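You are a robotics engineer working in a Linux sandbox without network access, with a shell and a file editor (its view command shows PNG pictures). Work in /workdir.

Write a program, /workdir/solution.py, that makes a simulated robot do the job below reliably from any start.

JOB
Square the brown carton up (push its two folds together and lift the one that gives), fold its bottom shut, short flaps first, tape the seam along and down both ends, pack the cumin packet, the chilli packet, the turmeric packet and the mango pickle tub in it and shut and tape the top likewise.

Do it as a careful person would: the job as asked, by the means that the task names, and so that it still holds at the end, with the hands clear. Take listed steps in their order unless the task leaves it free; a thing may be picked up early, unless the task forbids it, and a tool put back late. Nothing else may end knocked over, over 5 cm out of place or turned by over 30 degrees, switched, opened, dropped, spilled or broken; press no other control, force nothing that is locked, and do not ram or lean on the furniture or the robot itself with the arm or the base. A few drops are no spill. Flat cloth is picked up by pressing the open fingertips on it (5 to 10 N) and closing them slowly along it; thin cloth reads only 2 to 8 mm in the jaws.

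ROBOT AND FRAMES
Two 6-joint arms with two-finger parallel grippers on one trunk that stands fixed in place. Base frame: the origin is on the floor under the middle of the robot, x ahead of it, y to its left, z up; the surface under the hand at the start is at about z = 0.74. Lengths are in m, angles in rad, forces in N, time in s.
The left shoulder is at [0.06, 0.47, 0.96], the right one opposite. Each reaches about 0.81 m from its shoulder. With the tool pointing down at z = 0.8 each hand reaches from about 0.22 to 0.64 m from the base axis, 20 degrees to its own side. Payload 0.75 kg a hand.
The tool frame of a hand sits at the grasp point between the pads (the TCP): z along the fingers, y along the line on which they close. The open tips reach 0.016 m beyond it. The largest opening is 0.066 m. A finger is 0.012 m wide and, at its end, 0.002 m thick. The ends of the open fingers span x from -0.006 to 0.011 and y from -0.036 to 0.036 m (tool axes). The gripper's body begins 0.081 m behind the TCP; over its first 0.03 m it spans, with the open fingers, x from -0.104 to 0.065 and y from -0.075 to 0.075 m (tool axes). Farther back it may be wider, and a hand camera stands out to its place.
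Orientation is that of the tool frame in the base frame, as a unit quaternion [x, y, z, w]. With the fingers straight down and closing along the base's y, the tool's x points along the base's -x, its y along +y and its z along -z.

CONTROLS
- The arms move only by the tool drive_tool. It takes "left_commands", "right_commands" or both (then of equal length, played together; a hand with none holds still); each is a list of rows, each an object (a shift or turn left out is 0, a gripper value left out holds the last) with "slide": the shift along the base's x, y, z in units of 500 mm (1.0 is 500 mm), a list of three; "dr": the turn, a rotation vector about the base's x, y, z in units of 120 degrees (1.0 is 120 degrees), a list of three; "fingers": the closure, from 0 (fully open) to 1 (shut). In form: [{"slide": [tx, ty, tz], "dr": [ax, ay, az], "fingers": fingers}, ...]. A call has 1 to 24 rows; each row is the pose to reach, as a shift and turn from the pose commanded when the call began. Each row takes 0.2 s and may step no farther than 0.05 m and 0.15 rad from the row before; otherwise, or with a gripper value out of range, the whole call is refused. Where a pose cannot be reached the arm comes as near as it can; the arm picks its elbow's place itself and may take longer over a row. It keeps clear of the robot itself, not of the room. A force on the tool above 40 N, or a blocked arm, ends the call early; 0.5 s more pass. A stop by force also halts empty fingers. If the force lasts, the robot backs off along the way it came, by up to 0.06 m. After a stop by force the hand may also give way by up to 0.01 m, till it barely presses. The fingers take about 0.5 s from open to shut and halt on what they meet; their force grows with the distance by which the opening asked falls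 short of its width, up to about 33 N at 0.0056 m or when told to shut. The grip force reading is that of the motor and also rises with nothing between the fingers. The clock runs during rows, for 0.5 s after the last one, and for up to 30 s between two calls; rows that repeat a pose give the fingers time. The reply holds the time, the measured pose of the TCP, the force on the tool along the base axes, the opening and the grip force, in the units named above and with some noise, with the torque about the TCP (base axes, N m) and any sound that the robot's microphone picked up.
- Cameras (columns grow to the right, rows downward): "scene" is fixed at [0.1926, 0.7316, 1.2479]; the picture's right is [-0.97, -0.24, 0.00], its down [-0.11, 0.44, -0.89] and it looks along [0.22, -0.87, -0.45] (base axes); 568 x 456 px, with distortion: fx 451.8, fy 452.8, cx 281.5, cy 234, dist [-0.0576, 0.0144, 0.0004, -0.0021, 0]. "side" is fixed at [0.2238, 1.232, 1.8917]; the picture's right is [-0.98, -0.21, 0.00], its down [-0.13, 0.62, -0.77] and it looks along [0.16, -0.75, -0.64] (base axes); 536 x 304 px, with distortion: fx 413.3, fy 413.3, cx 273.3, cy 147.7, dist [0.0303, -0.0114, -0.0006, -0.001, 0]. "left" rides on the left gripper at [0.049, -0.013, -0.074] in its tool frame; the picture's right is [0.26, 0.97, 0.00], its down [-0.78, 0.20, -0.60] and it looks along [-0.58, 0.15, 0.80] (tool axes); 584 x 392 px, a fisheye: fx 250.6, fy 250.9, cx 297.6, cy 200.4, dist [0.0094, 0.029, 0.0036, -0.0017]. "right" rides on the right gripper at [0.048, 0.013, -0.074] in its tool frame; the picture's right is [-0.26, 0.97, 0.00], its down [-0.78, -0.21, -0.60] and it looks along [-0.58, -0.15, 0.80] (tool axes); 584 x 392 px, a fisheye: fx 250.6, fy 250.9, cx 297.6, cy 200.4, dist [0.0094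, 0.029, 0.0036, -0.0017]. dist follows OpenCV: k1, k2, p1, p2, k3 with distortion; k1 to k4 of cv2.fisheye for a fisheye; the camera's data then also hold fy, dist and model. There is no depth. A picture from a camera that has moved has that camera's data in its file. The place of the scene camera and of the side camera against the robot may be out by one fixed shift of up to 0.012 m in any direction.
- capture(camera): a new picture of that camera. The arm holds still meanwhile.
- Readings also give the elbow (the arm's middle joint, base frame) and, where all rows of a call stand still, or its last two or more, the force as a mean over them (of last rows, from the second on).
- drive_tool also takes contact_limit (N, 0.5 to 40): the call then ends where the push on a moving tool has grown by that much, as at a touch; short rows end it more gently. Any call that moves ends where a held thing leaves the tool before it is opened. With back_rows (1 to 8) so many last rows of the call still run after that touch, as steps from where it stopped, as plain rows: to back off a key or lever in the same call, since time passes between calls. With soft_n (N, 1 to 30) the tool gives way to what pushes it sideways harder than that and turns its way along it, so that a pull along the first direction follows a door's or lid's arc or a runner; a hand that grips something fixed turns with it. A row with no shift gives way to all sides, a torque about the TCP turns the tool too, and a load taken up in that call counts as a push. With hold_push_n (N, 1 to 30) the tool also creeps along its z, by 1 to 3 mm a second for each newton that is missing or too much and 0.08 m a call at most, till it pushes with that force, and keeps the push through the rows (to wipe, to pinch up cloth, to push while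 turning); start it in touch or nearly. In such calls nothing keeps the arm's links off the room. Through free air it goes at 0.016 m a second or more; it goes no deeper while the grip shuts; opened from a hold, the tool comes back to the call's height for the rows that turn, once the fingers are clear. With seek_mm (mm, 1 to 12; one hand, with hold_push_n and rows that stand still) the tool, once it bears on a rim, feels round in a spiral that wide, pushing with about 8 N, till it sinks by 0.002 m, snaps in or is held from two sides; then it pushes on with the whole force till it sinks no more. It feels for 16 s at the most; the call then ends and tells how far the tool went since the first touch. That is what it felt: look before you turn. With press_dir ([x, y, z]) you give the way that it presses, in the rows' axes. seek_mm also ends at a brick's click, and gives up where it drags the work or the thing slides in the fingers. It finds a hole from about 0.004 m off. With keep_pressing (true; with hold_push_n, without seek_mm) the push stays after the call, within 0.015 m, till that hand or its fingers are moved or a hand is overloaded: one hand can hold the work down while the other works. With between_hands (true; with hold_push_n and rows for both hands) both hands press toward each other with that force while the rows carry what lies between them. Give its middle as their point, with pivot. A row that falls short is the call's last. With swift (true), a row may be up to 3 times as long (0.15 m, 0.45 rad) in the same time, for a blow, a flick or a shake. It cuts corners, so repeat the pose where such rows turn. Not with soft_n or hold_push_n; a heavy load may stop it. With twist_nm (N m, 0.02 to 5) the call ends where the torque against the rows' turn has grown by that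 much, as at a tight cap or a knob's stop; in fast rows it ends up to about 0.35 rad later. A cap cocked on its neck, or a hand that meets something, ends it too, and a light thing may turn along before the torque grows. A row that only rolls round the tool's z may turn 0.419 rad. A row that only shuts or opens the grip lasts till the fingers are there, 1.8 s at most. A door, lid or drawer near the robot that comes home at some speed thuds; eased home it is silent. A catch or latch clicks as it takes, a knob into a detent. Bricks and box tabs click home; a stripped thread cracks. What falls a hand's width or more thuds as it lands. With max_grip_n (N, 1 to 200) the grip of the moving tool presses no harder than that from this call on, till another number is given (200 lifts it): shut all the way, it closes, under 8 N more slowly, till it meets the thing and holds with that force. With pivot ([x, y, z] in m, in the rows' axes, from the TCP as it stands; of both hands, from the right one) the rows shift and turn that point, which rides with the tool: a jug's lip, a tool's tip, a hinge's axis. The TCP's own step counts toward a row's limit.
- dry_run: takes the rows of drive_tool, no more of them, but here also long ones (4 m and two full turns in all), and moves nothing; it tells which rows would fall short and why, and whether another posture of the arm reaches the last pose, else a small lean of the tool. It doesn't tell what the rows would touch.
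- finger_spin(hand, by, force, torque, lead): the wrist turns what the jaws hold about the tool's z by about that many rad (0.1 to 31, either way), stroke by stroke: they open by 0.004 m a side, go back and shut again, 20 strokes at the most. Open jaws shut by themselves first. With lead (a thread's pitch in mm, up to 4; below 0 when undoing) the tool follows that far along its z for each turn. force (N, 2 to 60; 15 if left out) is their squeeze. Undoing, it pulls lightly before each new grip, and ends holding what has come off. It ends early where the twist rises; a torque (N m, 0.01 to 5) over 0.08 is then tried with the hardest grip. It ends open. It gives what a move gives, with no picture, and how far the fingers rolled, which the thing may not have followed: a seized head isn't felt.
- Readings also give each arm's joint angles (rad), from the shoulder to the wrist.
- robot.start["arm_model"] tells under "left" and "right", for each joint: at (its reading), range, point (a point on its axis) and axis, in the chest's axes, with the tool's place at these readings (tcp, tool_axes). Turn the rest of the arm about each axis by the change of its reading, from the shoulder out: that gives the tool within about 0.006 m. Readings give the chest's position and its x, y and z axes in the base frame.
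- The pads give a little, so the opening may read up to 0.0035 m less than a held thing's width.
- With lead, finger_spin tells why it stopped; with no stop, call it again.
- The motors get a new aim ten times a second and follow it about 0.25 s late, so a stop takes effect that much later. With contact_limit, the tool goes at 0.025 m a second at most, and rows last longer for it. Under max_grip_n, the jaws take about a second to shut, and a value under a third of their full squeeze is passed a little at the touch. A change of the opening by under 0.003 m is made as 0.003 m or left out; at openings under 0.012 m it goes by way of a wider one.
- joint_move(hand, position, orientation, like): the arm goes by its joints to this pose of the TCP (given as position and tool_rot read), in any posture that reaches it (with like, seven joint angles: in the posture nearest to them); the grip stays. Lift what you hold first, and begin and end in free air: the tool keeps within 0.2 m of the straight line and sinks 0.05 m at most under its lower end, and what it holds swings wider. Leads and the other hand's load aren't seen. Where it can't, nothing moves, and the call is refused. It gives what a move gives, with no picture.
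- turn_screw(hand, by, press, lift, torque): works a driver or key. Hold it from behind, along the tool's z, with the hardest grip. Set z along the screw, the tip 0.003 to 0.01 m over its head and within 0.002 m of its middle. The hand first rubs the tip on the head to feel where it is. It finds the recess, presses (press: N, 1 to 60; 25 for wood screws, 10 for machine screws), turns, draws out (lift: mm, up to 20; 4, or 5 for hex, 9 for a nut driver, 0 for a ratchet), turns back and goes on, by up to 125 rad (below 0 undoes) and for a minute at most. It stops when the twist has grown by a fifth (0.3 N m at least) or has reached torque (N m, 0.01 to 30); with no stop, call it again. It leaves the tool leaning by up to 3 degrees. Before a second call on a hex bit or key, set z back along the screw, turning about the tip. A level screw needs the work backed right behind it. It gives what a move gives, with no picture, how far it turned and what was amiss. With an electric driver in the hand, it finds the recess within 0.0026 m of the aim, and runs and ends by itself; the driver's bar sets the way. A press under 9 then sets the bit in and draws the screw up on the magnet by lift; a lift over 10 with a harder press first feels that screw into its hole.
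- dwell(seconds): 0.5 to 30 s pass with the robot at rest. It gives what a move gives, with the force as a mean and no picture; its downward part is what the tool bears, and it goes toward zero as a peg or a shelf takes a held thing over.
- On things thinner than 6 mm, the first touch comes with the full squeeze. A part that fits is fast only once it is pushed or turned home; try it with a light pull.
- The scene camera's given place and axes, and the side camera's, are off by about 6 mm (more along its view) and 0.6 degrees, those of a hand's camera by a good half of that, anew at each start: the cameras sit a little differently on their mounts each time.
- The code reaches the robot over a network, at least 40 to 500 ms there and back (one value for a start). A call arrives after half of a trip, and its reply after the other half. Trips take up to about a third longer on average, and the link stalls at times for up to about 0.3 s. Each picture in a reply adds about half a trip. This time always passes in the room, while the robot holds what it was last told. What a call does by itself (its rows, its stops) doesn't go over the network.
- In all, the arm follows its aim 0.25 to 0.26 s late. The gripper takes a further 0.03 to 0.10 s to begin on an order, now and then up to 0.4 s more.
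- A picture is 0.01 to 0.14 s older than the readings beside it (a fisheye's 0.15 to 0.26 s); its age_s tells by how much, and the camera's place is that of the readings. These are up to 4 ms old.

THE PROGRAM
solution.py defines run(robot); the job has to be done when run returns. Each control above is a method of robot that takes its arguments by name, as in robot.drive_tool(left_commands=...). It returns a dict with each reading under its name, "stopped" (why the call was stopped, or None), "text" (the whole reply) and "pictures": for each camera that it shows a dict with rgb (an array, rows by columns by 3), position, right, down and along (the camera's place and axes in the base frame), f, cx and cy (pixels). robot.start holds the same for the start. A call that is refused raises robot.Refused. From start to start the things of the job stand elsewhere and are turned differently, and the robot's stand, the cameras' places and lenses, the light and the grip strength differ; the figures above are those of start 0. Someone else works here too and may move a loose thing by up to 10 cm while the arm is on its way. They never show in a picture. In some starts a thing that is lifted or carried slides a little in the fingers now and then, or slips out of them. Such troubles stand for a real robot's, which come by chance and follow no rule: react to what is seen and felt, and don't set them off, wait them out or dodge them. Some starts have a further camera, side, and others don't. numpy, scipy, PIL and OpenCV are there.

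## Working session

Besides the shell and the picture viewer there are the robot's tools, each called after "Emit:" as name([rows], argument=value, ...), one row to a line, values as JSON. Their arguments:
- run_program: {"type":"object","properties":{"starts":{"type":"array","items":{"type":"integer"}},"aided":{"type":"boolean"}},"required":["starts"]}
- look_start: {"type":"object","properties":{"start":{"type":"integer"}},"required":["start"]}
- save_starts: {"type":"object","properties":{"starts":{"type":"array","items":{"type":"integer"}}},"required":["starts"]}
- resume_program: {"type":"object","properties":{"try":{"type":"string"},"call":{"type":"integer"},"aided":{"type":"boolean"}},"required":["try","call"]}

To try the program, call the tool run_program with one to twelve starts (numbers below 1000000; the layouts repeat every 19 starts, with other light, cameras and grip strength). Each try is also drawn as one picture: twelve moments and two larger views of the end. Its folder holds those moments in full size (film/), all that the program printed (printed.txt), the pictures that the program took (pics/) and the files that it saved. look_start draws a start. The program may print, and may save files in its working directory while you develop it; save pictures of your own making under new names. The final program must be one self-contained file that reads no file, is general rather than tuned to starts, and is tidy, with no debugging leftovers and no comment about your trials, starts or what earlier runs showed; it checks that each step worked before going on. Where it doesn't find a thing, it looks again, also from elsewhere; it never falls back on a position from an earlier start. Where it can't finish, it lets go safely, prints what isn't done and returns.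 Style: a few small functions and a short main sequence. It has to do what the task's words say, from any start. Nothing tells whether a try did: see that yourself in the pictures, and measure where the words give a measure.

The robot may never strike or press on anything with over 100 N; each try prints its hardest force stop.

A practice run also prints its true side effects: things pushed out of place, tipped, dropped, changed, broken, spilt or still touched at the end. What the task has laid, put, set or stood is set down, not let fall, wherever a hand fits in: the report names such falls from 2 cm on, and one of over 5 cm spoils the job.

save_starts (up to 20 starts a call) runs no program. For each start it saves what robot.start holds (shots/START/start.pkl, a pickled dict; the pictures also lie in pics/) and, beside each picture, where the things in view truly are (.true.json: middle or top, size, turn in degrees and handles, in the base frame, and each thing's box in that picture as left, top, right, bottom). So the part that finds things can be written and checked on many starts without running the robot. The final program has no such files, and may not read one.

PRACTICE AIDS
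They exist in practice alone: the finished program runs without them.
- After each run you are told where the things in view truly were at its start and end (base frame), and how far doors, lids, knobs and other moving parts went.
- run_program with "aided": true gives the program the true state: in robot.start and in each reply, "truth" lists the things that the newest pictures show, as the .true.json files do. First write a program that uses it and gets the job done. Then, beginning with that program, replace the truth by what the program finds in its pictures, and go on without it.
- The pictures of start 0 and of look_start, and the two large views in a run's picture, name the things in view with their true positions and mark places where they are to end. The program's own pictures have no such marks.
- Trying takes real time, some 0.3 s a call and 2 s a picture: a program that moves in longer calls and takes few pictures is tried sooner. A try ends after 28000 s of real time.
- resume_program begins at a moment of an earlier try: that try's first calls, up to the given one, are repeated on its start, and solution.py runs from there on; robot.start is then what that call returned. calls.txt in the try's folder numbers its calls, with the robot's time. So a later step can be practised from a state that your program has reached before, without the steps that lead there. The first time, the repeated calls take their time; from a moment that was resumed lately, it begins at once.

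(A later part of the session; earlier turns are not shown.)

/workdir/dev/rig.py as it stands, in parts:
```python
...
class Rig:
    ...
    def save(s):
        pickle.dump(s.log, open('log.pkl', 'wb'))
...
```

```bash
cd /workdir; cat src/30_things.py
```

```text
# ---------------------------------------------------------------- the things

LENGTH, WIDTH, HEIGHT, FLAP, CARD = 0.21, 0.15, 0.101, 0.076, 0.0035
PACKET = np.array([0.085, 0.048, 0.036])
TUB_RADIUS, TUB_HEIGHT = 0.026, 0.068

# Ranges of warmth and of greenness.
TINTS = {'carton': ((0.2, 1.5), (-0.2, 0.3)), 'tape gun': ((-2.0, -0.35), (-0.5, 0.25)), 'tape': ((0.75, 2.0), (-0.3, 0.5)),
         'cumin packet': ((-0.7, 0.3), (0.24, 2.0)), 'chilli packet': ((0.2, 2.5), (-2.5, -0.28)),
         'turmeric packet': ((0.4, 3.0), (0.42, 2.0)), 'mango pickle tub': ((1.1, 3.0), (-0.4, 0.35))}


def slab(x, y, z):
    """An upright block between pairs of coordinates."""
    return block(np.mean([x, y, z], 1), np.eye(3), np.ptp([x, y, z], axis=1))


def disc(x, y, radius, z):
    size = 2 * radius * np.cos(np.pi / 12), 2 * radius * np.sin(np.pi / 12), np.ptp(z)
    return [block([x, y, np.mean(z)], turn(Z, angle), size) for angle in range(0, 180, 30)]


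class Thing:
    """Something on the table: its tinted blocks, the heights at which they show its plan, and where it was last seen."""

    def __init__(self, name, parts, levels, turns=range(0, 180, 6)):
        self.name, self.parts, self.levels, self.turns = name, np.array(parts), levels, turns
        self.middle, self.yaw = np.array([0.45, 0.0, TABLE]), 0.0

    @property
    def axes(self):
        return turn(Z, self.yaw)

    def at(self, x=0.0, y=0.0, z=0.0):
        return self.middle + self.axes @ [x, y, z]

    def moved(self, middle, yaw):
        self.middle, self.yaw = np.append(middle[:2], TABLE), yaw

    def found(self, pose, outlines):
        self.moved(pose[:2], pose[2])

    def outline(self, camera):
        return Outline(camera, TINTS[self.name], isinstance(self, (Packet, Tub)))

    def bulk(self):
        return block(self.middle + Z * self.size[2] / 2, self.axes, self.size)

    def plan(self):
        return self.parts

    def forms(self):
        """Takes on each form that the thing may have, the expected one first and last."""
        yield

    def fit(self, rig, outlines, pose, **options):
        """Refines a pose (x, y, yaw); gives it with the share of the outline that was found."""
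        return fit(rig, lambda v: placed(self.parts, [*v[:2], TABLE], turn(Z, v[2])), pose, [0.02, 0.02, 8], outlines, **options)


class Packet(Thing):
    """A packet lying along x, held with the fingertips at a height. A grasp is how far ahead of the middle they go,
    the way they come from, and the hand's lean, roll and skew."""
    size, width, height = PACKET, PACKET[1], 0.022
    grasps = list(product([0.016], (0, 180), (18, 25, 32, 39), (-12, 0, 12), (-10, 0, 10)))

    def __init__(self, name):
        super().__init__(name, [block(Z * PACKET[2] / 2, np.eye(3), PACKET)], (0.004, 0.032))


class Tub(Thing):
    """The tub, known by its lid."""
    size, width, height = (0.047, 0.047, TUB_HEIGHT), 2 * TUB_RADIUS, 0.046
    grasps = list(product([0.004], range(0, 360, 10), [25], [0], [0]))

    def __init__(self, name):
        super().__init__(name, disc(0, 0, TUB_RADIUS, (TUB_HEIGHT - 0.016, TUB_HEIGHT)), (0.06,), [0])


class Gun(Thing):
    """The tape gun lying on its side with its nose along x, known by its handle and the hub of its roll."""
    size = (0.307, 0.125, 0.058)

    def __init__(self):
        parts = [slab((-0.153, -0.022), (-0.028, -0.006), (0.012, 0.046)), *disc(0.036, 0.008, 0.037, (0.054, 0.056))]
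        super().__init__('tape gun', parts, (0.045,), range(-180, 180, 6))


def carton_blocks(corner=90.0, upper=(0, 0, 0, 0), lower=(0, 0, 0, 0)):
    """Each wall with its two flaps, about the carton's middle, the seam along x; in the order -y, +x, +y, -x."""
    long, short = X * LENGTH, turn(Z, corner) @ X * WIDTH
    blocks = []
    for k, (edge, middle) in enumerate(((long, -short / 2), (short, long / 2), (-long, short / 2), (-short, -long / 2))):
        along, size = unit(edge), np.linalg.norm(edge)
        out = np.cross(along, Z)
        middle = middle + out * CARD / 2
        blocks.append(block(middle, np.column_stack([along, out, Z]), (size + CARD, CARD, HEIGHT)))
        for end, angle in ((Z, np.radians(upper[k])), (-Z, np.radians(lower[k]))):
            way = end * np.cos(angle) - out * np.sin(angle)
            hinge = middle + end * (HEIGHT / 2 - 0.004 * (k % 2))
            axes = np.column_stack([along, np.cross(along, way), way])
            blocks.append(block(hinge + way * FLAP / 2, axes, (size - 0.005, CARD, FLAP)))
    return np.array(blocks)


class LyingCarton(Thing):
    """The carton on a long wall, whose middle is its origin; the folds run along x and the corner opens from -y."""

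    def __init__(self):
        super().__init__('carton', [], (), range(-60, 61, 4))
        self.moved([0.35, 0.1], 0)
        self.opened(2.0)

    def shape(self, corner):
        R = np.column_stack([-Y, Z, -X])
        return placed(carton_blocks(corner), Z * CARD + R @ turn(Z, corner) @ X * WIDTH / 2, R)

    def opened(self, corner):
        self.corner, self.parts, self.levels = corner, self.shape(corner), (0.005, WIDTH * np.sin(np.radians(corner)))

    def forms(self):
        for corner in (self.corner, 2, 88, 45, self.corner):
            self.opened(corner)
            yield

    def fit(self, rig, outlines, pose, **options):
        values, share = fit(rig, lambda v: placed(self.shape(v[3]), [*v[:2], TABLE], turn(Z, v[2])), [*pose, self.corner],
                            [0.02, 0.02, 8, 1 + self.corner / 10], outlines, **options)
        self.opened(values[3])
        return values[:3], share


class Carton(Thing):
    """The standing carton with its seam along x; flaps holds how far the upper ones are bent."""

    def __init__(self, middle, yaw, upright):
        self.name, self.turns, self.upright, self.flaps, self.taped = 'carton', range(-45, 135, 4), upright, np.zeros(4), False
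        self.rim = HEIGHT + (0.002 if upright else FLAP - 0.001)
        self.levels, self.size = (0.005, self.rim), (LENGTH + 2 * CARD, WIDTH + 2 * CARD, self.rim + FLAP)
        self.moved(middle, yaw)

    def moved(self, middle, yaw):
        """The seam's heading is kept between -45 and 135 degrees."""
        halves = int((yaw + 45) // 180)
        super().moved(middle, yaw - 180 * halves)
        self.flaps = np.roll(self.flaps, 2 * halves)

    def at(self, x=0.0, y=0.0, z=0.0):
        """A point, from the middle of the rim."""
        return super().at(x, y, z + self.rim)

    def flap(self, index, angle, radius, sideways=0.0):
        """A point on the outer face of an upper flap, and that face's normal."""
        out = turn(Z, self.yaw + 90 * (index - 1)) @ X
        side = np.cross(Z, out)
        bend = turn(side, -angle)
        hinge = self.at(z=-0.004 * (index % 2)) + out * ((LENGTH if index % 2 else WIDTH) + CARD) / 2
        return hinge + bend @ (Z * radius + out * CARD / 2) + side * sideways, bend @ out

    def shape(self, values):
        x, y, yaw, corner, *flaps = values
        core = block(0 * Z, np.column_stack([X, turn(Z, corner) @ X, Z]), (LENGTH, WIDTH, HEIGHT - 0.01))
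        blocks = np.array([core, *carton_blocks(corner, flaps, [90 * self.upright] * 4)])
        return placed(blocks, [x, y, TABLE + self.rim - HEIGHT / 2], turn(Z, yaw + 45 - corner / 2))

    def blocks(self):
        return self.shape([*self.middle[:2], self.yaw, 90, *self.flaps])

    def plan(self):
        return block(0 * Z, np.eye(3), self.size)[None]

    def forms(self):
        expected = self.flaps
        for folded in ((1, 1, 1, 1), (0, 1, 0, 1), (0, 0, 0, 0), (1, 1, 1, 1)):
            self.flaps = expected * folded
            yield

    def fit(self, rig, outlines, pose, **options):
        yaw = self.yaw + (pose[2] - self.yaw + 90) % 180 - 90
        return fit(rig, self.shape, [*pose[:2], yaw, 90, *self.flaps], [0.02, 0.02, 8, 4, 8, 8, 8, 8], outlines, **options)

    def found(self, pose, outlines):
        """Also notes flaps that stand higher than they should."""
        super().found(pose, outlines)
        for k, expected in enumerate(self.flaps):
            higher = range(0, int(expected) - 20, 10)
            self.flaps[k] = next((angle for angle in higher if self.stands_out(k, angle, outlines)), expected)

    def stands_out(self, index, angle, outlines):
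        """Whether card is seen wherever a flap at this angle would stand out from the carton as it is expected."""
        spots = product((0.04, 0.05, 0.06, 0.068), np.linspace(-0.06, 0.06, 7))
        probes, normal = np.array([self.flap(index, angle, *spot)[0] for spot in spots]), self.flap(index, angle, 0)[1]
        blocks, votes = self.blocks(), []
        blocks[:, :, :3] *= 1 + 0.004 / np.linalg.norm(blocks[:, :, :3], axis=1, keepdims=True)
        for outline in outlines:
            origin = outline.camera.p
            free = ~struck(blocks, origin, probes) & (np.abs(unit(probes - origin) @ normal) > 0.2)
            votes += [vote for vote in outline.camera.sample(outline.vote, probes)[free] if vote]
        return len(votes) > 4 and np.mean(votes) > 0.8


# ---------------------------------------------------------------- finding things

CELL = 0.004
VIEWS = (55, 55), (85, 62), (35, 50)
CALIBRATION_VIEWS = ((55, 55), (40, 50, 0.3, 35), (60, 50, 0.3, 100), (120, 50, 0.3, 100), (120, 40, 0.37, 35),
                     (120, 40, 0.37, -100), (60, 60, 0.37, -100), (60, 60, 0.37, -35))


def rough_pose(thing, outlines):
    """How well and where the thing's plan best matches a top view made of the pictures."""
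    table = grid((0.14, 0.76), (-0.48, 0.48), TABLE, CELL)
    votes = np.array([o.camera.sample(o.vote, table + Z * z) for o in outlines for z in thing.levels])
    view = np.where(votes.min(0) < -0.5, -1, votes.max(0))
    span = int(np.abs(thing.plan()[:, :2]).sum(2).max() * 1.5 / CELL) + 6
    cells = grid(*[(-span * CELL, (span + 0.5) * CELL)] * 2, 0, CELL)
    plan = np.float32(struck(thing.plan(), Z * 100, cells.reshape(-1, 3))).reshape(cells.shape[:2])
    border = cv2.dilate(plan, np.ones((9, 9))) - cv2.dilate(plan, np.ones((3, 3)))
    pattern, best = plan / plan.sum() - border / border.sum(), (-np.inf,)
    for yaw in thing.turns:
        turned = cv2.warpAffine(pattern, cv2.getRotationMatrix2D((span, span), -yaw, 1), plan.shape)
        score = cv2.filter2D(view, -1, turned, borderType=cv2.BORDER_REPLICATE) / 2
        best = max(best, (score.max(), *table.reshape(-1, 3)[score.argmax(), :2], yaw))
    return best[0], best[1:]


def recognise(rig, thing, cameras, enough=1.35, **options):
    """Takes the thing's pose from the pictures; tells whether it was found in them."""
    outlines = [thing.outline(camera) for camera in cameras]
    for _ in thing.forms():
        score, pose = rough_pose(thing, outlines)
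        pose, share = thing.fit(rig, outlines, pose, **options)
        if min(score, share) > enough / 3 and score + share > enough:
            thing.found(pose, outlines)
            return True
    return False


def viewpoint(hand, target, heading, elevation, distance=0.4, spin=0, aside=14):
    """A pose from which the hand's camera sees the target, so many degrees aside from the fingers' way."""
    R = leaning(turn(Z, SIDE[hand] * heading) @ X, 90 - aside - elevation)
    sight = R @ turn(Y, -aside) @ Z
    R = turn(sight, SIDE[hand] * spin) @ R
    return in_reach(hand, target - sight * distance - R @ [0.049, 0, -0.074], R)


def survey(rig, target, *view):
    """Pictures from both hands."""
    try:
        rig.travel(*both(viewpoint, (target, *view)), fingers=dict(left=0, right=0))
    except Stopped:
        withdraw(rig)
    return [rig.look(hand) for hand in HANDS]


def search(rig, *things, **options):
    """Looks for things, from other places while one is missing; gives those that were not found."""
    for view in VIEWS:
        if things:
            cameras = survey(rig, np.mean([thing.middle + Z * max(thing.levels) * 0.7 for thing in things], 0), *view)
            things = [thing for thing in things if not recognise(rig, thing, cameras, **options)]
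    return things


def locate(rig, *things, **options):
    for thing in search(rig, *things, **options):
        raise Failed(f'the {thing.name} was not found')


def calibrate(rig, flat):
    """Finds the errors of the joints' readings and of the cameras from many views of the flat carton."""
    for _ in range(2):
        locate(rig, flat, wobble=WOBBLE * 8)
        target = flat.at(0, -WIDTH / 2)
        outlines = [flat.outline(camera) for view in CALIBRATION_VIEWS for camera in survey(rig, target, *view)]
        pose, share = flat.fit(rig, outlines, [*flat.middle[:2], flat.yaw], learn=True)
        if share > 0.7:
            return flat.moved(pose[:2], pose[2])
        rig.calibrate(BIAS_SPREAD * 0, np.diag(BIAS_SPREAD ** -2))
    raise Failed('the cameras could not be calibrated')
```

```bash
cd /workdir; cat src/20_camera.py; cat src/80_job.py
```

```text
# ---------------------------------------------------------------- pictures

class Camera:
    """A picture of a hand's fisheye camera; tint holds how much warmer and greener than the table each pixel is.

    whites collects the table's colour in all pictures of this camera."""

    def __init__(self, picture, hand, joints, bias, whites):
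        self.hand, self.joints = hand, joints
        axes = Rotation.from_matrix(np.column_stack([picture[k] for k in ('right', 'down', 'along')])).as_matrix()
        p, R = chain(hand, joints)[:2]
        self.mount = R.T @ (picture['position'] - p), R.T @ axes
        self.p, self.R = self.pose(bias)
        self.f, self.centre = np.array([picture['f'], picture['fy']]), np.array([picture['cx'], picture['cy']])
        self.lens = [*picture['dist'][::-1], 1]
        smooth = cv2.GaussianBlur(picture['rgb'].astype(np.float32), (0, 0), 0.7)
        self.light, tint = smooth.max(2), np.log(smooth + 4) @ [[1, -1], [0, 2], [-1, -1]] - 0.14
        table = self.sample(np.dstack([tint, self.light]), grid((0.23, 0.68), (-0.2, 0.35), TABLE, 0.01)).reshape(-1, 3)
        bare = table[(table[:, 2] > 50) & (np.abs(table[:, :2]) < [0.25, 0.15]).all(1), :2]
        if len(bare) > 100:
            whites.append(np.median(bare[bare[:, 0] < np.percentile(bare[:, 0], 20) + 0.08], 0))
        self.tint = tint - np.median(whites or [0], 0)

    def pose(self, bias):
        own = bias[BIAS[self.hand]]
        p, R = chain(self.hand, self.joints + own[6:])[:2]
        return p + R @ (self.mount[0] + own[:3]), R @ rotmat(own[3:6]) @ self.mount[1]

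    def slack(self, bias):
        """How the camera shifts and turns with each of the errors."""
        p, R = self.pose(bias)
        poses = [self.pose(bias + step) for step in 1e-5 * np.eye(len(bias))]
        return np.array([[*(q - p), *rotvec(Q @ R.T)] for q, Q in poses]).T / 1e-5

    def project(self, points):
        local = (np.asarray(points, float) - self.p) @ self.R
        r = np.hypot(local[..., 0], local[..., 1]) + 1e-12
        angle = np.arctan2(r, local[..., 2])
        return local[..., :2] * (angle * np.polyval(self.lens, np.minimum(angle ** 2, 3)) / r)[..., None] * self.f + self.centre

    def sample(self, image, points):
        """What an image holds where a list or grid of points shows; zero beyond its border."""
        pixels = self.project(points).astype(np.float32)
        values = cv2.remap(np.float32(image), pixels.reshape(-1, pixels.shape[-2], 2), None, cv2.INTER_LINEAR)
        return values.reshape(pixels.shape[:-1] + image.shape[2:])


def grid(x, y, z, step):
    return np.stack(np.broadcast_arrays(np.arange(*x, step), np.arange(*y, step)[:, None], z), -1)


class Outline:
    """The patches of one tint in a picture and their border; dark pixels, such as the fingers, tell nothing."""

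    def __init__(self, camera, tint, convex=False):
        low, high = np.transpose(tint)
        likeness = np.minimum(np.minimum(camera.tint - low, high - camera.tint).min(2) / 0.15, (camera.light - 14) / 8)
        inside = cv2.medianBlur(np.uint8(likeness > 0), 3)
        for border in cv2.findContours(inside, cv2.RETR_EXTERNAL, cv2.CHAIN_APPROX_SIMPLE)[0]:
            cv2.fillPoly(inside, [cv2.convexHull(border) if convex else border], 1)
        self.camera, self.vote = camera, np.where(inside, 1, np.where(camera.light > 48, -1, 0))
        self.clear = cv2.erode(np.uint8(self.vote != 0), np.ones((7, 7), np.uint8), borderValue=0)
        rows, columns = np.nonzero(inside & self.clear > cv2.erode(inside, np.ones((3, 3), np.uint8)))
        soft = cv2.GaussianBlur(np.clip(likeness, -1, 1), (0, 0), 1.2)
        slope = np.column_stack([cv2.Sobel(soft, cv2.CV_64F, *d)[rows, columns] / 8 for d in ((1, 0), (0, 1))])
        steep = np.linalg.norm(slope, axis=1)
        keep = steep > 0.1
        self.normals = -slope[keep] / steep[keep, None]
        beyond = np.clip(soft[rows, columns][keep] / steep[keep], -1.5, 1.5)
        self.points = np.column_stack([columns, rows])[keep] + self.normals * beyond[:, None]

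    def match(self, pixels, normals, gate):
        """For each pixel the nearest border point that faces the same way, and whether it lies within the gate."""
        if not len(self.points):
            return pixels, np.zeros(len(pixels), bool)
        far, index = cKDTree(np.hstack([self.points, self.normals * gate * 2])).query(np.hstack([pixels, normals * gate * 2]))
        return self.points[index], far < gate


# ---------------------------------------------------------------- fitting shapes made of blocks

# How far a camera may be from its reckoned pose: in a view from afar, and where a thing is to be found against the hand itself.
WOBBLE = np.repeat([0.0012, 0.004], 3)
CLOSE = np.array([1e-5, 1e-5, 0.005, 4e-5, 4e-5, 4e-5])


def block(centre, axes, size):
    """A block as a 3 x 4 array: its half edges and its centre."""
    return np.column_stack([np.asarray(axes) * np.asarray(size) / 2, centre])


def placed(blocks, p, R):
    return R @ blocks + np.outer(p, [0, 0, 0, 1])


def struck(blocks, origin, points):
    """Whether the rays from origin through the points meet a block."""
    inverse = np.linalg.inv(blocks[:, :, :3])
    start = np.einsum('bij,bj->bi', inverse, origin - blocks[:, :, 3])[:, None]
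    way = (points - origin) @ inverse.transpose(0, 2, 1) + 1e-12
    near, far = (-np.sign(way) - start) / way, (np.sign(way) - start) / way
    return (np.maximum(near.max(2), 0) < far.min(2)).any(0)


def silhouette(blocks, origin):
    """Points of the blocks' outline as seen from origin: block, place on it, and outward direction."""
    index, spots, along = [], [], []
    for b, axis, one, other in product(range(len(blocks)), range(3), (-1, 1), (-1, 1)):
        count = int(np.linalg.norm(blocks[b, :, axis]) / 0.003)
        spots += [[*np.roll([t, one, other], axis), 1] for t in (np.arange(count) * 2 + 1) / max(count, 1) - 1]
        index, along = index + [b] * count, along + [blocks[b, :, axis]] * count
    index, spots = np.array(index), np.array(spots)
    points = np.einsum('nij,nj->ni', blocks[index], spots)
    side = unit(np.cross(points - origin, along))
    free = [sum(struck(blocks, origin, points + side * s * d) for d in (0.0004, 0.004)) == 0 for s in (1, -1)]
    keep = free[0] != free[1]
    return index[keep], spots[keep], (side * np.where(free[0], 1, -1)[:, None])[keep]


def misfit(outline, blocks, changes, gate):
    """How far the blocks' outline lies from the picture's, and how that changes with the shape and the camera."""
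    camera = outline.camera
    index, spots, side = silhouette(blocks, camera.p)
    points = np.einsum('nij,nj->ni', blocks[index], spots)
    pixels = camera.project(points)
    slope = (camera.project(points[:, None] + 1e-4 * np.eye(3)) - pixels[:, None]) / 1e-4
    along = np.einsum('ni,nij->nj', np.cross(side, points - camera.p), slope)
    normals = unit(along[:, ::-1] * [1, -1])
    normals *= np.sign(np.einsum('ni,nij,nj->n', side, slope, normals))[:, None]
    found, near = outline.match(pixels, normals, gate)
    pull = np.einsum('nij,nj->ni', slope, normals)
    by_shape = np.einsum('ni,knij,nj->nk', pull, changes[:, index], spots)
    by_camera = -np.hstack([pull, np.cross(points - camera.p, pull)])
    in_view = near | (camera.sample(outline.clear, points) > 0.5)
    return ((found - pixels) * normals).sum(1)[near], by_shape[near], by_camera[near], in_view.sum()


def fit(rig, shape, guess, spread, outlines, wobble=WOBBLE, learn=False):
    """Fits shape(values) to outlines; gives the values and the share of the shape's outline that was found."""
    guess, spread = np.asarray(guess, float), np.asarray(spread, float)
    n, m = len(guess), len(guess) + len(rig.bias)
    start = np.concatenate([guess, rig.bias, np.zeros(6 * len(outlines))])
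    prior = block_diag(np.diag(spread ** -2), rig.certainty, *[np.diag(wobble ** -2)] * len(outlines))
    x, slacks = start.copy(), [outline.camera.slack(rig.bias) * learn for outline in outlines]
    for gate in (24, 16, 11, 8, 6, 4, 3, 3):
        blocks = shape(x[:n])
        changes = np.array([(shape(x[:n] + step) - blocks) / step.sum() for step in np.diag(spread / 100)])
        rows, gaps, in_view = [], [], 0
        for k, outline in enumerate(outlines):
            (p, R), own = outline.camera.pose(x[n:m]), x[m:].reshape(-1, 6)[k]
            outline.camera.p, outline.camera.R = p + own[:3], rotmat(own[3:]) @ R
            gap, by_shape, by_camera, count = misfit(outline, blocks, changes, gate)
            rows.append(np.hstack([by_shape, by_camera @ slacks[k], np.kron(np.eye(len(outlines))[k], by_camera)]))
            gaps, in_view = gaps + [gap], in_view + count
        J, gap, step = np.vstack(rows), np.concatenate(gaps), x * 0
        for _ in range(4):
            weighted = J.T / (max(gate / 2, 2) ** 2 + 9 * (gap - J @ step) ** 2)
            certainty = weighted @ J + prior
            step = np.linalg.solve(certainty, weighted @ gap + prior @ (start - x))
        x += step
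    if learn:
        rig.calibrate(x[n:m], np.linalg.inv(np.linalg.inv(certainty)[n:m, n:m]))
    return x[:n], len(gap) / max(in_view, 20)


# ---------------------------------------------------------------- the job

PACKING_PLACE = np.array([0.305, 0, TABLE])


def ensure(rig, what, step, done, thing=None):
    """Repeats a step till it is seen to be done, with a fresh look at a thing after each try."""
    for _ in range(4):
        try:
            step()
        except Stopped as why:
            print(f'{what}: {why}')
            withdraw(rig)
        if thing:
            locate(rig, thing)
        if done():
            return
    raise Failed(f'could not {what}')


class Job:
    """The steps of the job. Places on the table are reckoned from where the tape gun lay."""

    def __init__(self, rig):
        self.rig, self.flat, self.gun = rig, LyingCarton(), Gun()
        self.box = self.home = None

    def place(self, x, left_of_gun, y=0.0):
        """A place on the table at x and y, or farther left to keep its distance from the gun."""
        return np.array([x, max(self.home.middle[1] + left_of_gun, y), TABLE])

    def square(self):
        rig, flat = self.rig, self.flat
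        calibrate(rig, flat)
        locate(rig, self.gun)
        self.home = copy(self.gun)
        goal = self.place(0.335, 0.332)

        def lies_ready():
            return np.linalg.norm(flat.middle - goal) < 0.015 and abs(flat.yaw) < 3.5

        def open_up():
            if not lies_ready():
                ensure(rig, 'slide the flat carton', lambda: slide_flat(rig, flat, goal), lies_ready, flat)
            square_up(rig, flat)

        ensure(rig, 'square the carton up', open_up, lambda: abs(flat.corner - 90) < 12, flat)
        self.box = Carton(goal, 90, upright=False)

        def stands():
            if not search(rig, self.box):
                return True
            locate(rig, flat)

        ensure(rig, 'stand the carton up', lambda: stand_up(rig, flat), stands)

    def bring(self, goal, yaw, near=0.02, straight=7):
        """Slides the standing carton by a long flap till it is near a place and a heading."""
        box = self.box

        def there():
            return np.linalg.norm(box.middle - goal) < near and abs(box.yaw - yaw) < straight

        if not there():
            ensure(self.rig, 'move the carton', lambda: swing(self.rig, box, goal, (yaw - box.yaw + 135) % 180 - 135), there, box)

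    def shut(self, pincher, start, end, yaw):
        rig, box = self.rig, self.box
        self.bring(start, 90, 0.04, 12)
        ensure(rig, 'fold the short flaps', lambda: fold_short_flaps(rig, box), lambda: min(box.flaps[1::2]) > 55, box)
        ensure(rig, 'fold the first long flap', lambda: fold_far_flap(rig, box, pincher), lambda: box.flaps[0] > 25, box)
        self.bring(end, yaw, 0.018, 5)
        ensure(rig, 'fold the long flaps', lambda: fold_long_flaps(rig, box), lambda: min(box.flaps) > 35, box)

    def tape(self, rest):
        rig, box = self.rig, self.box
        ensure(rig, 'tape the seam', lambda: tape_seam(rig, box, self.gun, rest),
               lambda: box.taped and seam_is_taped(rig, box) and ends_are_taped(rig, box), box)

    def shut_bottom(self):
        self.shut('right', self.place(0.325, 0.335), self.place(0.32, 0.21, -0.005), -20)

    def tape_bottom(self):
        aside = copy(self.home)
        aside.middle = aside.middle - Y * 0.03
        self.tape(aside)

    def turn_over(self):
        """The carton has the same outline either way up, but only its bottom is taped."""
        rig, box, goal = self.rig, self.box, self.place(0.335, 0.3)
        ensure(rig, 'turn the carton over', lambda: turn_over(rig, box, goal), lambda: not seam_is_taped(rig, box), box)
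        self.box = Carton(box.middle, box.yaw, upright=True)

    def pack_first(self, goods, *spot):
        """Packs the first of the goods that lie on the table."""
        rig, box, thing = self.rig, self.box, goods[0]
        self.bring(PACKING_PLACE, 90, 0.025, 8)
        ensure(rig, f'pack the {thing.name}', lambda: pack(rig, box, thing, goods[1:], self.gun, spot),
               lambda: np.isfinite(along_inside(rig, box, thing)), box)

    def pack(self):
        """The packets go side by side along the far wall, the outer ones first, and the tub to the near wall."""
        goods = [Packet('cumin packet'), Packet('chilli packet'), Packet('turmeric packet'), Tub('mango pickle tub')]
        self.pack_first(goods, 0.02, 0.044, True)
        self.pack_first(goods[1:], -0.02, 0.044, True)
        gap = np.mean([along_inside(self.rig, self.box, thing) for thing in goods[:2]])
        self.pack_first(goods[2:], np.clip(np.nan_to_num(gap), -0.018, 0.018), 0.045)
        self.pack_first(goods[3:], 0, -0.058)

    def shut_top(self):
        self.shut('left', PACKING_PLACE, self.place(0.385, 0.21), -25)

    def tape_top(self):
        self.tape(self.home)

    def tidy(self):
        rig, gun, home = self.rig, self.gun, self.home

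        def lies_home():
            return np.linalg.norm(gun.middle - home.middle) < 0.035 and np.trace(gun.axes.T @ home.axes) > 2.85

        def put_back():
            park(rig, 'left')
            take_gun(rig, gun)
            put_gun(rig, gun, home)

        locate(rig, gun)
        if not lies_home():
            ensure(rig, 'put the tape gun back', put_back, lies_home, gun)


STEPS = {'square the carton up': Job.square, 'fold the bottom shut': Job.shut_bottom, 'tape the bottom': Job.tape_bottom,
         'turn the carton over': Job.turn_over, 'pack the goods': Job.pack, 'fold the top shut': Job.shut_top,
         'tape the top': Job.tape_top, 'put the tape gun back': Job.tidy}


def run(robot):
    rig = Rig(robot)
    job, todo = Job(rig), list(STEPS)
    try:
        while todo:
            STEPS[todo[0]](job)
            todo.pop(0)
        park(rig, *HANDS)
    except (Failed, robot.Refused) as why:
        print(f'Stopped: {why}. Not done: {", ".join(todo)}.')
        withdraw(rig)
```

```bash
cd /workdir; cat > dev/mont.py <<'E'
import sys, glob
from PIL import Image, ImageDraw
out, cols, *fs = sys.argv[1:]
cols=int(cols)
ims=[Image.open(f).convert('RGB') for f in fs]
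w=max(i.width for i in ims); h=max(i.height for i in ims)
M=Image.new('RGB',(w*cols,h*((len(ims)+cols-1)//cols)))
for k,(i,f) in enumerate(zip(ims,fs)):
    ImageDraw.Draw(i).text((4,4),'/'.join(f.split('/')[-3::2]),fill=(255,0,0))
    M.paste(i,(w*(k%cols),h*(k//cols)))
M.save(out)
E
ls runs/077_start262/pics/*.png | tail -10; python3 dev/mont.py tmp/m.png 2 runs/077_start259/pics/111_left.png runs/077_start259/pics/112_right.png $(ls runs/077_start262/pics/*.png | tail -2)
```

```text
runs/077_start262/pics/111_left.png
runs/077_start262/pics/112_right.png
runs/077_start262/pics/121_left.png
runs/077_start262/pics/122_right.png
runs/077_start262/pics/131_left.png
runs/077_start262/pics/132_right.png
runs/077_start262/pics/141_left.png
runs/077_start262/pics/142_right.png
runs/077_start262/pics/151_left.png
runs/077_start262/pics/152_right.png
```

View /workdir/tmp/m.png

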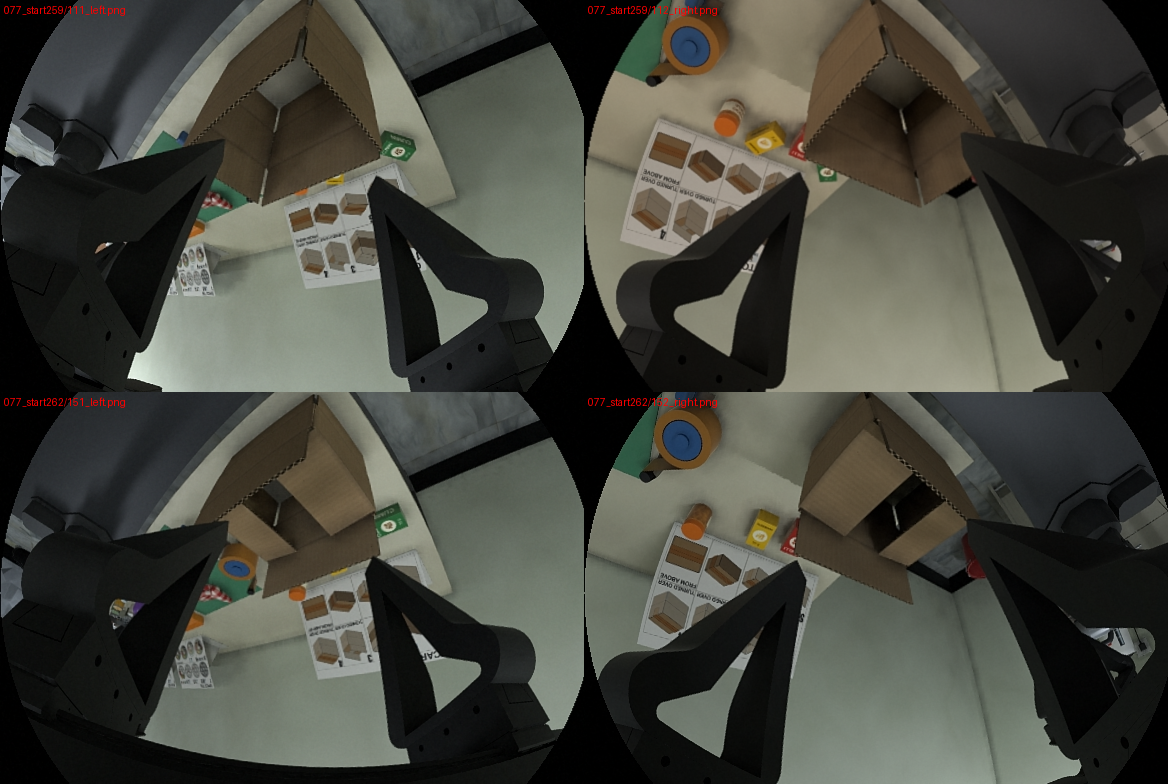

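```bash
cd /workdir; cat runs/077_start262/pics/151_left.json; echo; sed -n '108,125p' runs/077_start262/calls.txt | cut -c1-250; cat dev/off.py; python3 dev/mont.py tmp/m.png 2 runs/077_start259/pics/121_left.png runs/077_start259/pics/122_right.png $(ls runs/077_start259/pics/*.png | tail -2)
```

```text
{"position": [0.1823, 0.2493, 1.1918], "right": [0.667, 0.741, -0.0781], "down": [0.4537, -0.3207, 0.8315], "along": [0.591, -0.59, -0.5501], "f": 250.6, "cx": 297.6, "cy": 200.4, "fy": 250.9, "dist": [0.0094, 0.029, 0.0036, -0.0017], "model": "fisheye", "age_s": 0.238}
108 198.1 s drive_tool
109 201.9 s drive_tool
110 210.6 s dwell
111 213.0 s drive_tool
112 216.2 s drive_tool
113 216.3 s capture
114 216.6 s capture
115 220.1 s drive_tool
116 221.2 s drive_tool
117 224.9 s drive_tool
118 233.6 s dwell
119 236.1 s drive_tool
120 239.3 s drive_tool
121 239.4 s capture
122 239.7 s capture
123 241.8 s drive_tool
124 243.1 s drive_tool
125 244.6 s drive_tool
import sys, glob, json, pickle, os
from PIL import Image
for _f in sorted(glob.glob('/workdir/src/[0-8]*.py')): exec(compile(open(_f).read(),_f,'exec'))
def Cam(pic, hand='left', joints=np.zeros(6), bias=BIAS_SPREAD*0, whites=None):
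    pic=dict(pic); pic.setdefault('fy',pic['f'])
    c=Camera(pic,hand,joints,bias,[] if whites is None else whites); c.rgb=pic['rgb']; return c
class R0:
    def __init__(s): s.bias, s.certainty = np.zeros(24), np.diag(BIAS_SPREAD ** -2.0)
    def calibrate(s, b, c): s.bias, s.certainty = b, c
def cams(run, bias=None):
    out = []; W = {h: [] for h in HANDS}
    for e in log(run):
        if 'left_position' in e['o']: last = e['o']
        if e['cam'] in HANDS:
            b = bias if bias is not None else e['bias'][:24] if e.get('bias') is not None else BIAS_SPREAD*0
            out.append(Cam(e['pic'], e['cam'], np.delete(last[e['cam'] + '_joint angles'], 2), b, W[e['cam']])); out[-1].n=e['n']; out[-1].e=e
    return out
def startcams(s):
    S=pickle.load(open(f'/workdir/shots/{s}/start.pkl','rb')); return [Cam(S['pictures'][h],h,np.delete(S[h+'_joint angles'],2)) for h in HANDS]
def overlay(cam, B, scale=0.7, ol=None, gain=1.3):
    im=draw(cam,[],scale,gain=gain)
    if ol is not None:
        for a in ol.points: cv2.circle(im,tuple(np.int32(a*scale)),0,(0,255,255),-1)
    i,sp,n=silhouette(B,cam.p)
    for a in cam.project(np.einsum('nij,nj->ni',B[i],sp)): cv2.circle(im,tuple(np.int32(np.clip(a*scale,-999,999))),1,(255,0,255),-1)
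    return im
def all_things(): return [Packet(n+' packet') for n in ('cumin','chilli','turmeric')]+[Tub('mango pickle tub'),Gun()]
def true_pose(T,th):
    if isinstance(th,LyingCarton): o,y=flat_truth(T); return np.array([*o[:2],y])
    t=T.get('blue tape gun' if th.name=='tape gun' else th.name)
    if t is None: return np.zeros(3)
    return np.array([*t['centre'][:2],t['yaw']+90*('packet' in th.name)])
def perr(th,tp):
    d=(th.yaw-tp[2]+90)%180-90 if 'gun' not in th.name else (th.yaw-tp[2]+180)%360-180
    return f"{(th.middle[0]-tp[0])*1000:.0f},{(th.middle[1]-tp[1])*1000:.0f},{d*('tub' not in th.name):.1f}"
np.set_printoptions(linewidth=200,suppress=True,precision=4)
def r3(x, n=3): return np.round(np.asarray(x, float), n).tolist()
def loadpic(path):
    d = json.load(open(path.replace('.png', '.json'))); d['rgb'] = np.array(Image.open(path).convert('RGB')); return d
def draw(cam, segs, scale=1.5, col=(255, 0, 255), img=None, gain=1.0):
    if img is None:
        img = cv2.resize(np.clip(cam.rgb * gain, 0, 255).astype(np.uint8), None, fx=scale, fy=scale, interpolation=cv2.INTER_CUBIC)
    for a, b in segs:
        P = np.linspace(a, b, 16); uv = (cam.project(P) + 0.5) * scale - 0.5
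        if np.abs(uv).max() < 1e4: cv2.polylines(img, [np.round(uv * 16).astype(np.int32)], False, col, 1, cv2.LINE_AA, 4)
    return img
def sheet(imgs, out, cols=3):
    H = max(i.shape[0] for i in imgs); W = max(i.shape[1] for i in imgs); rows = (len(imgs) + cols - 1) // cols
    m = np.zeros((H * rows, W * cols, 3), np.uint8)
    for k, i in enumerate(imgs): m[(k // cols) * H:(k // cols) * H + i.shape[0], (k % cols) * W:(k % cols) * W + i.shape[1]] = i
    Image.fromarray(m).save(out)
def loop(P): return [(P[i], P[(i + 1) % len(P)]) for i in range(len(P))]
def lastrun(): return sorted(glob.glob('/workdir/runs/*'))[-1]
def rectify(cam, o, ex, ey, xr, yr, res=0.0004, gain=1.0, grid=0.02):
    xs = np.arange(xr[0], xr[1], res); ys = np.arange(yr[0], yr[1], res)
    X = np.asarray(o) + xs[None, :, None] * np.asarray(ex) + ys[:, None, None] * np.asarray(ey)
    uv = cam.project(X).astype(np.float32)
    im = cv2.remap(np.clip(cam.rgb * gain, 0, 255).astype(np.uint8), uv[..., 0], uv[..., 1], cv2.INTER_CUBIC)
    if grid:
        ov = im.copy()
        for g in np.arange(np.ceil(xr[0] / grid), xr[1] / grid):
            i = int(round((g * grid - xr[0]) / res)); cv2.line(ov, (i, 0), (i, len(ys)), (255, 0, 0), 1)
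        for g in np.arange(np.ceil(yr[0] / grid), yr[1] / grid):
            i = int(round((g * grid - yr[0]) / res)); cv2.line(ov, (0, i), (len(xs), i), (255, 0, 0), 1)
        im = cv2.addWeighted(im, 0.7, ov, 0.3, 0)
        for g in np.arange(np.ceil(xr[0] / grid), xr[1] / grid):
            cv2.putText(im, f'{g*grid*1000:.0f}', (int((g * grid - xr[0]) / res) + 1, 10), 0, 0.35, (255, 255, 0), 1)
        for g in np.arange(np.ceil(yr[0] / grid), yr[1] / grid):
            cv2.putText(im, f'{g*grid*1000:.0f}', (1, int((g * grid - yr[0]) / res) - 1), 0, 0.35, (255, 255, 0), 1)
    return im
def plot(series, w=260, h=200, title='', rng=None):
    im = np.full((h, w, 3), 255, np.uint8); A = np.vstack([np.c_[x, y] for x, y in series])
    lo, hi = (A.min(0), A.max(0)) if rng is None else (np.array(rng[0]), np.array(rng[1]))
    T = lambda P: ((P - lo) / (hi - lo + 1e-9) * [w - 20, -(h - 30)] + [10, h - 10]).astype(np.int32)
    cv2.line(im, tuple(T(np.array([lo[0], 0]))), tuple(T(np.array([hi[0], 0]))), (200, 200, 200))
    for (x, y), c in zip(series, [(255, 0, 0), (0, 150, 0), (0, 0, 255), (200, 120, 0), (150, 0, 150), (0, 150, 150)] * 5):
        P = T(np.c_[x, y]); cv2.polylines(im, [P], False, c, 1, cv2.LINE_AA)
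        for p in P: cv2.circle(im, tuple(p), 1, c, -1)
    cv2.putText(im, f'{title} y {lo[1]:.3g}..{hi[1]:.3g}', (2, 12), 0, 0.4, (0, 0, 0), 1)
    return im

def log(run=None): return pickle.load(open((run or lastrun())+'/log.pkl','rb'))
def shots(run=None, out='/workdir/tmp/a.png', cols=3, scale=0.9, sel=None, cams=None, gain=1.4):
    P=[e for e in log(run) if e['cam'] and (cams is None or e['cam'] in cams)]
    if sel is not None: P=[P[i] for i in sel] if not isinstance(sel,slice) else P[sel]
    ims=[]
    for e in P:
        im=draw(Cam(e['pic']),[],scale,gain=gain); cv2.putText(im,f"#{e['n']} {e['cam']}",(4,14),0,0.5,(255,255,0),1); ims.append(im)
    sheet(ims,out,cols)
def truth(s):
    T = {}
    for f in glob.glob(f'/workdir/shots/{s}/pics/*.true.json'): T.update({t['name'].replace('brown carton ', ''): t for t in json.load(open(f))['things']})
    return T
def flat_truth(T):
    t = T['inside']
    yaw = t['yaw'] + 90
    return np.array(t['top']) * [1, 1, 0] + turn(Z, yaw) @ X * 0.0447, yaw
def replay(run, a=0, b=9999, both=False):
    for e in log(run if '/' in run else glob.glob(f'/workdir/runs/{run}*')[0]):
        if a <= e['n'] <= b and 'state' in e:
            s = f"#{e['n']}"
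            for h, d in e['state'].items():
                if both or h + '_commands' in e['kw']: s += f" {h[0].upper()} {r3(d['aim'][0])} e{np.int32(np.round((d['p'] - d['aim'][0]) * 1000)).tolist()} F{np.int32(d['force']).tolist()} o{d['opening'] * 1000:.0f}"
            T = e.get('TRUTH', {}); c = T.get('brown carton')
            if c: s += f" C{c['centre']} {c['yaw']:.0f} {c.get('tilt')}"
            s += ' ' + ' '.join(f"{''.join(w[0] for w in k.split()[:2])}={v['now']:.0f}" for k, v in sorted(T.items()) if 'now' in v and v['n'] == e['n'] and abs(v['now']) > 3.5 and abs(v['now'] - 90) > 3)
            print(s.replace(', ', ','), e['o']['stopped'] or '')

def job_state(run, n):
    e=[e for e in log(run) if e['n']<=n and 'memo' in e][-1]; M=pickle.loads(e['memo']); out={}
    for k,(cls,d) in M['job'].items(): o=object.__new__(globals()[cls]); o.__dict__.update(d); out[k]=o
    r=R0(); r.bias,r.certainty=M['bias']; return r,out
```

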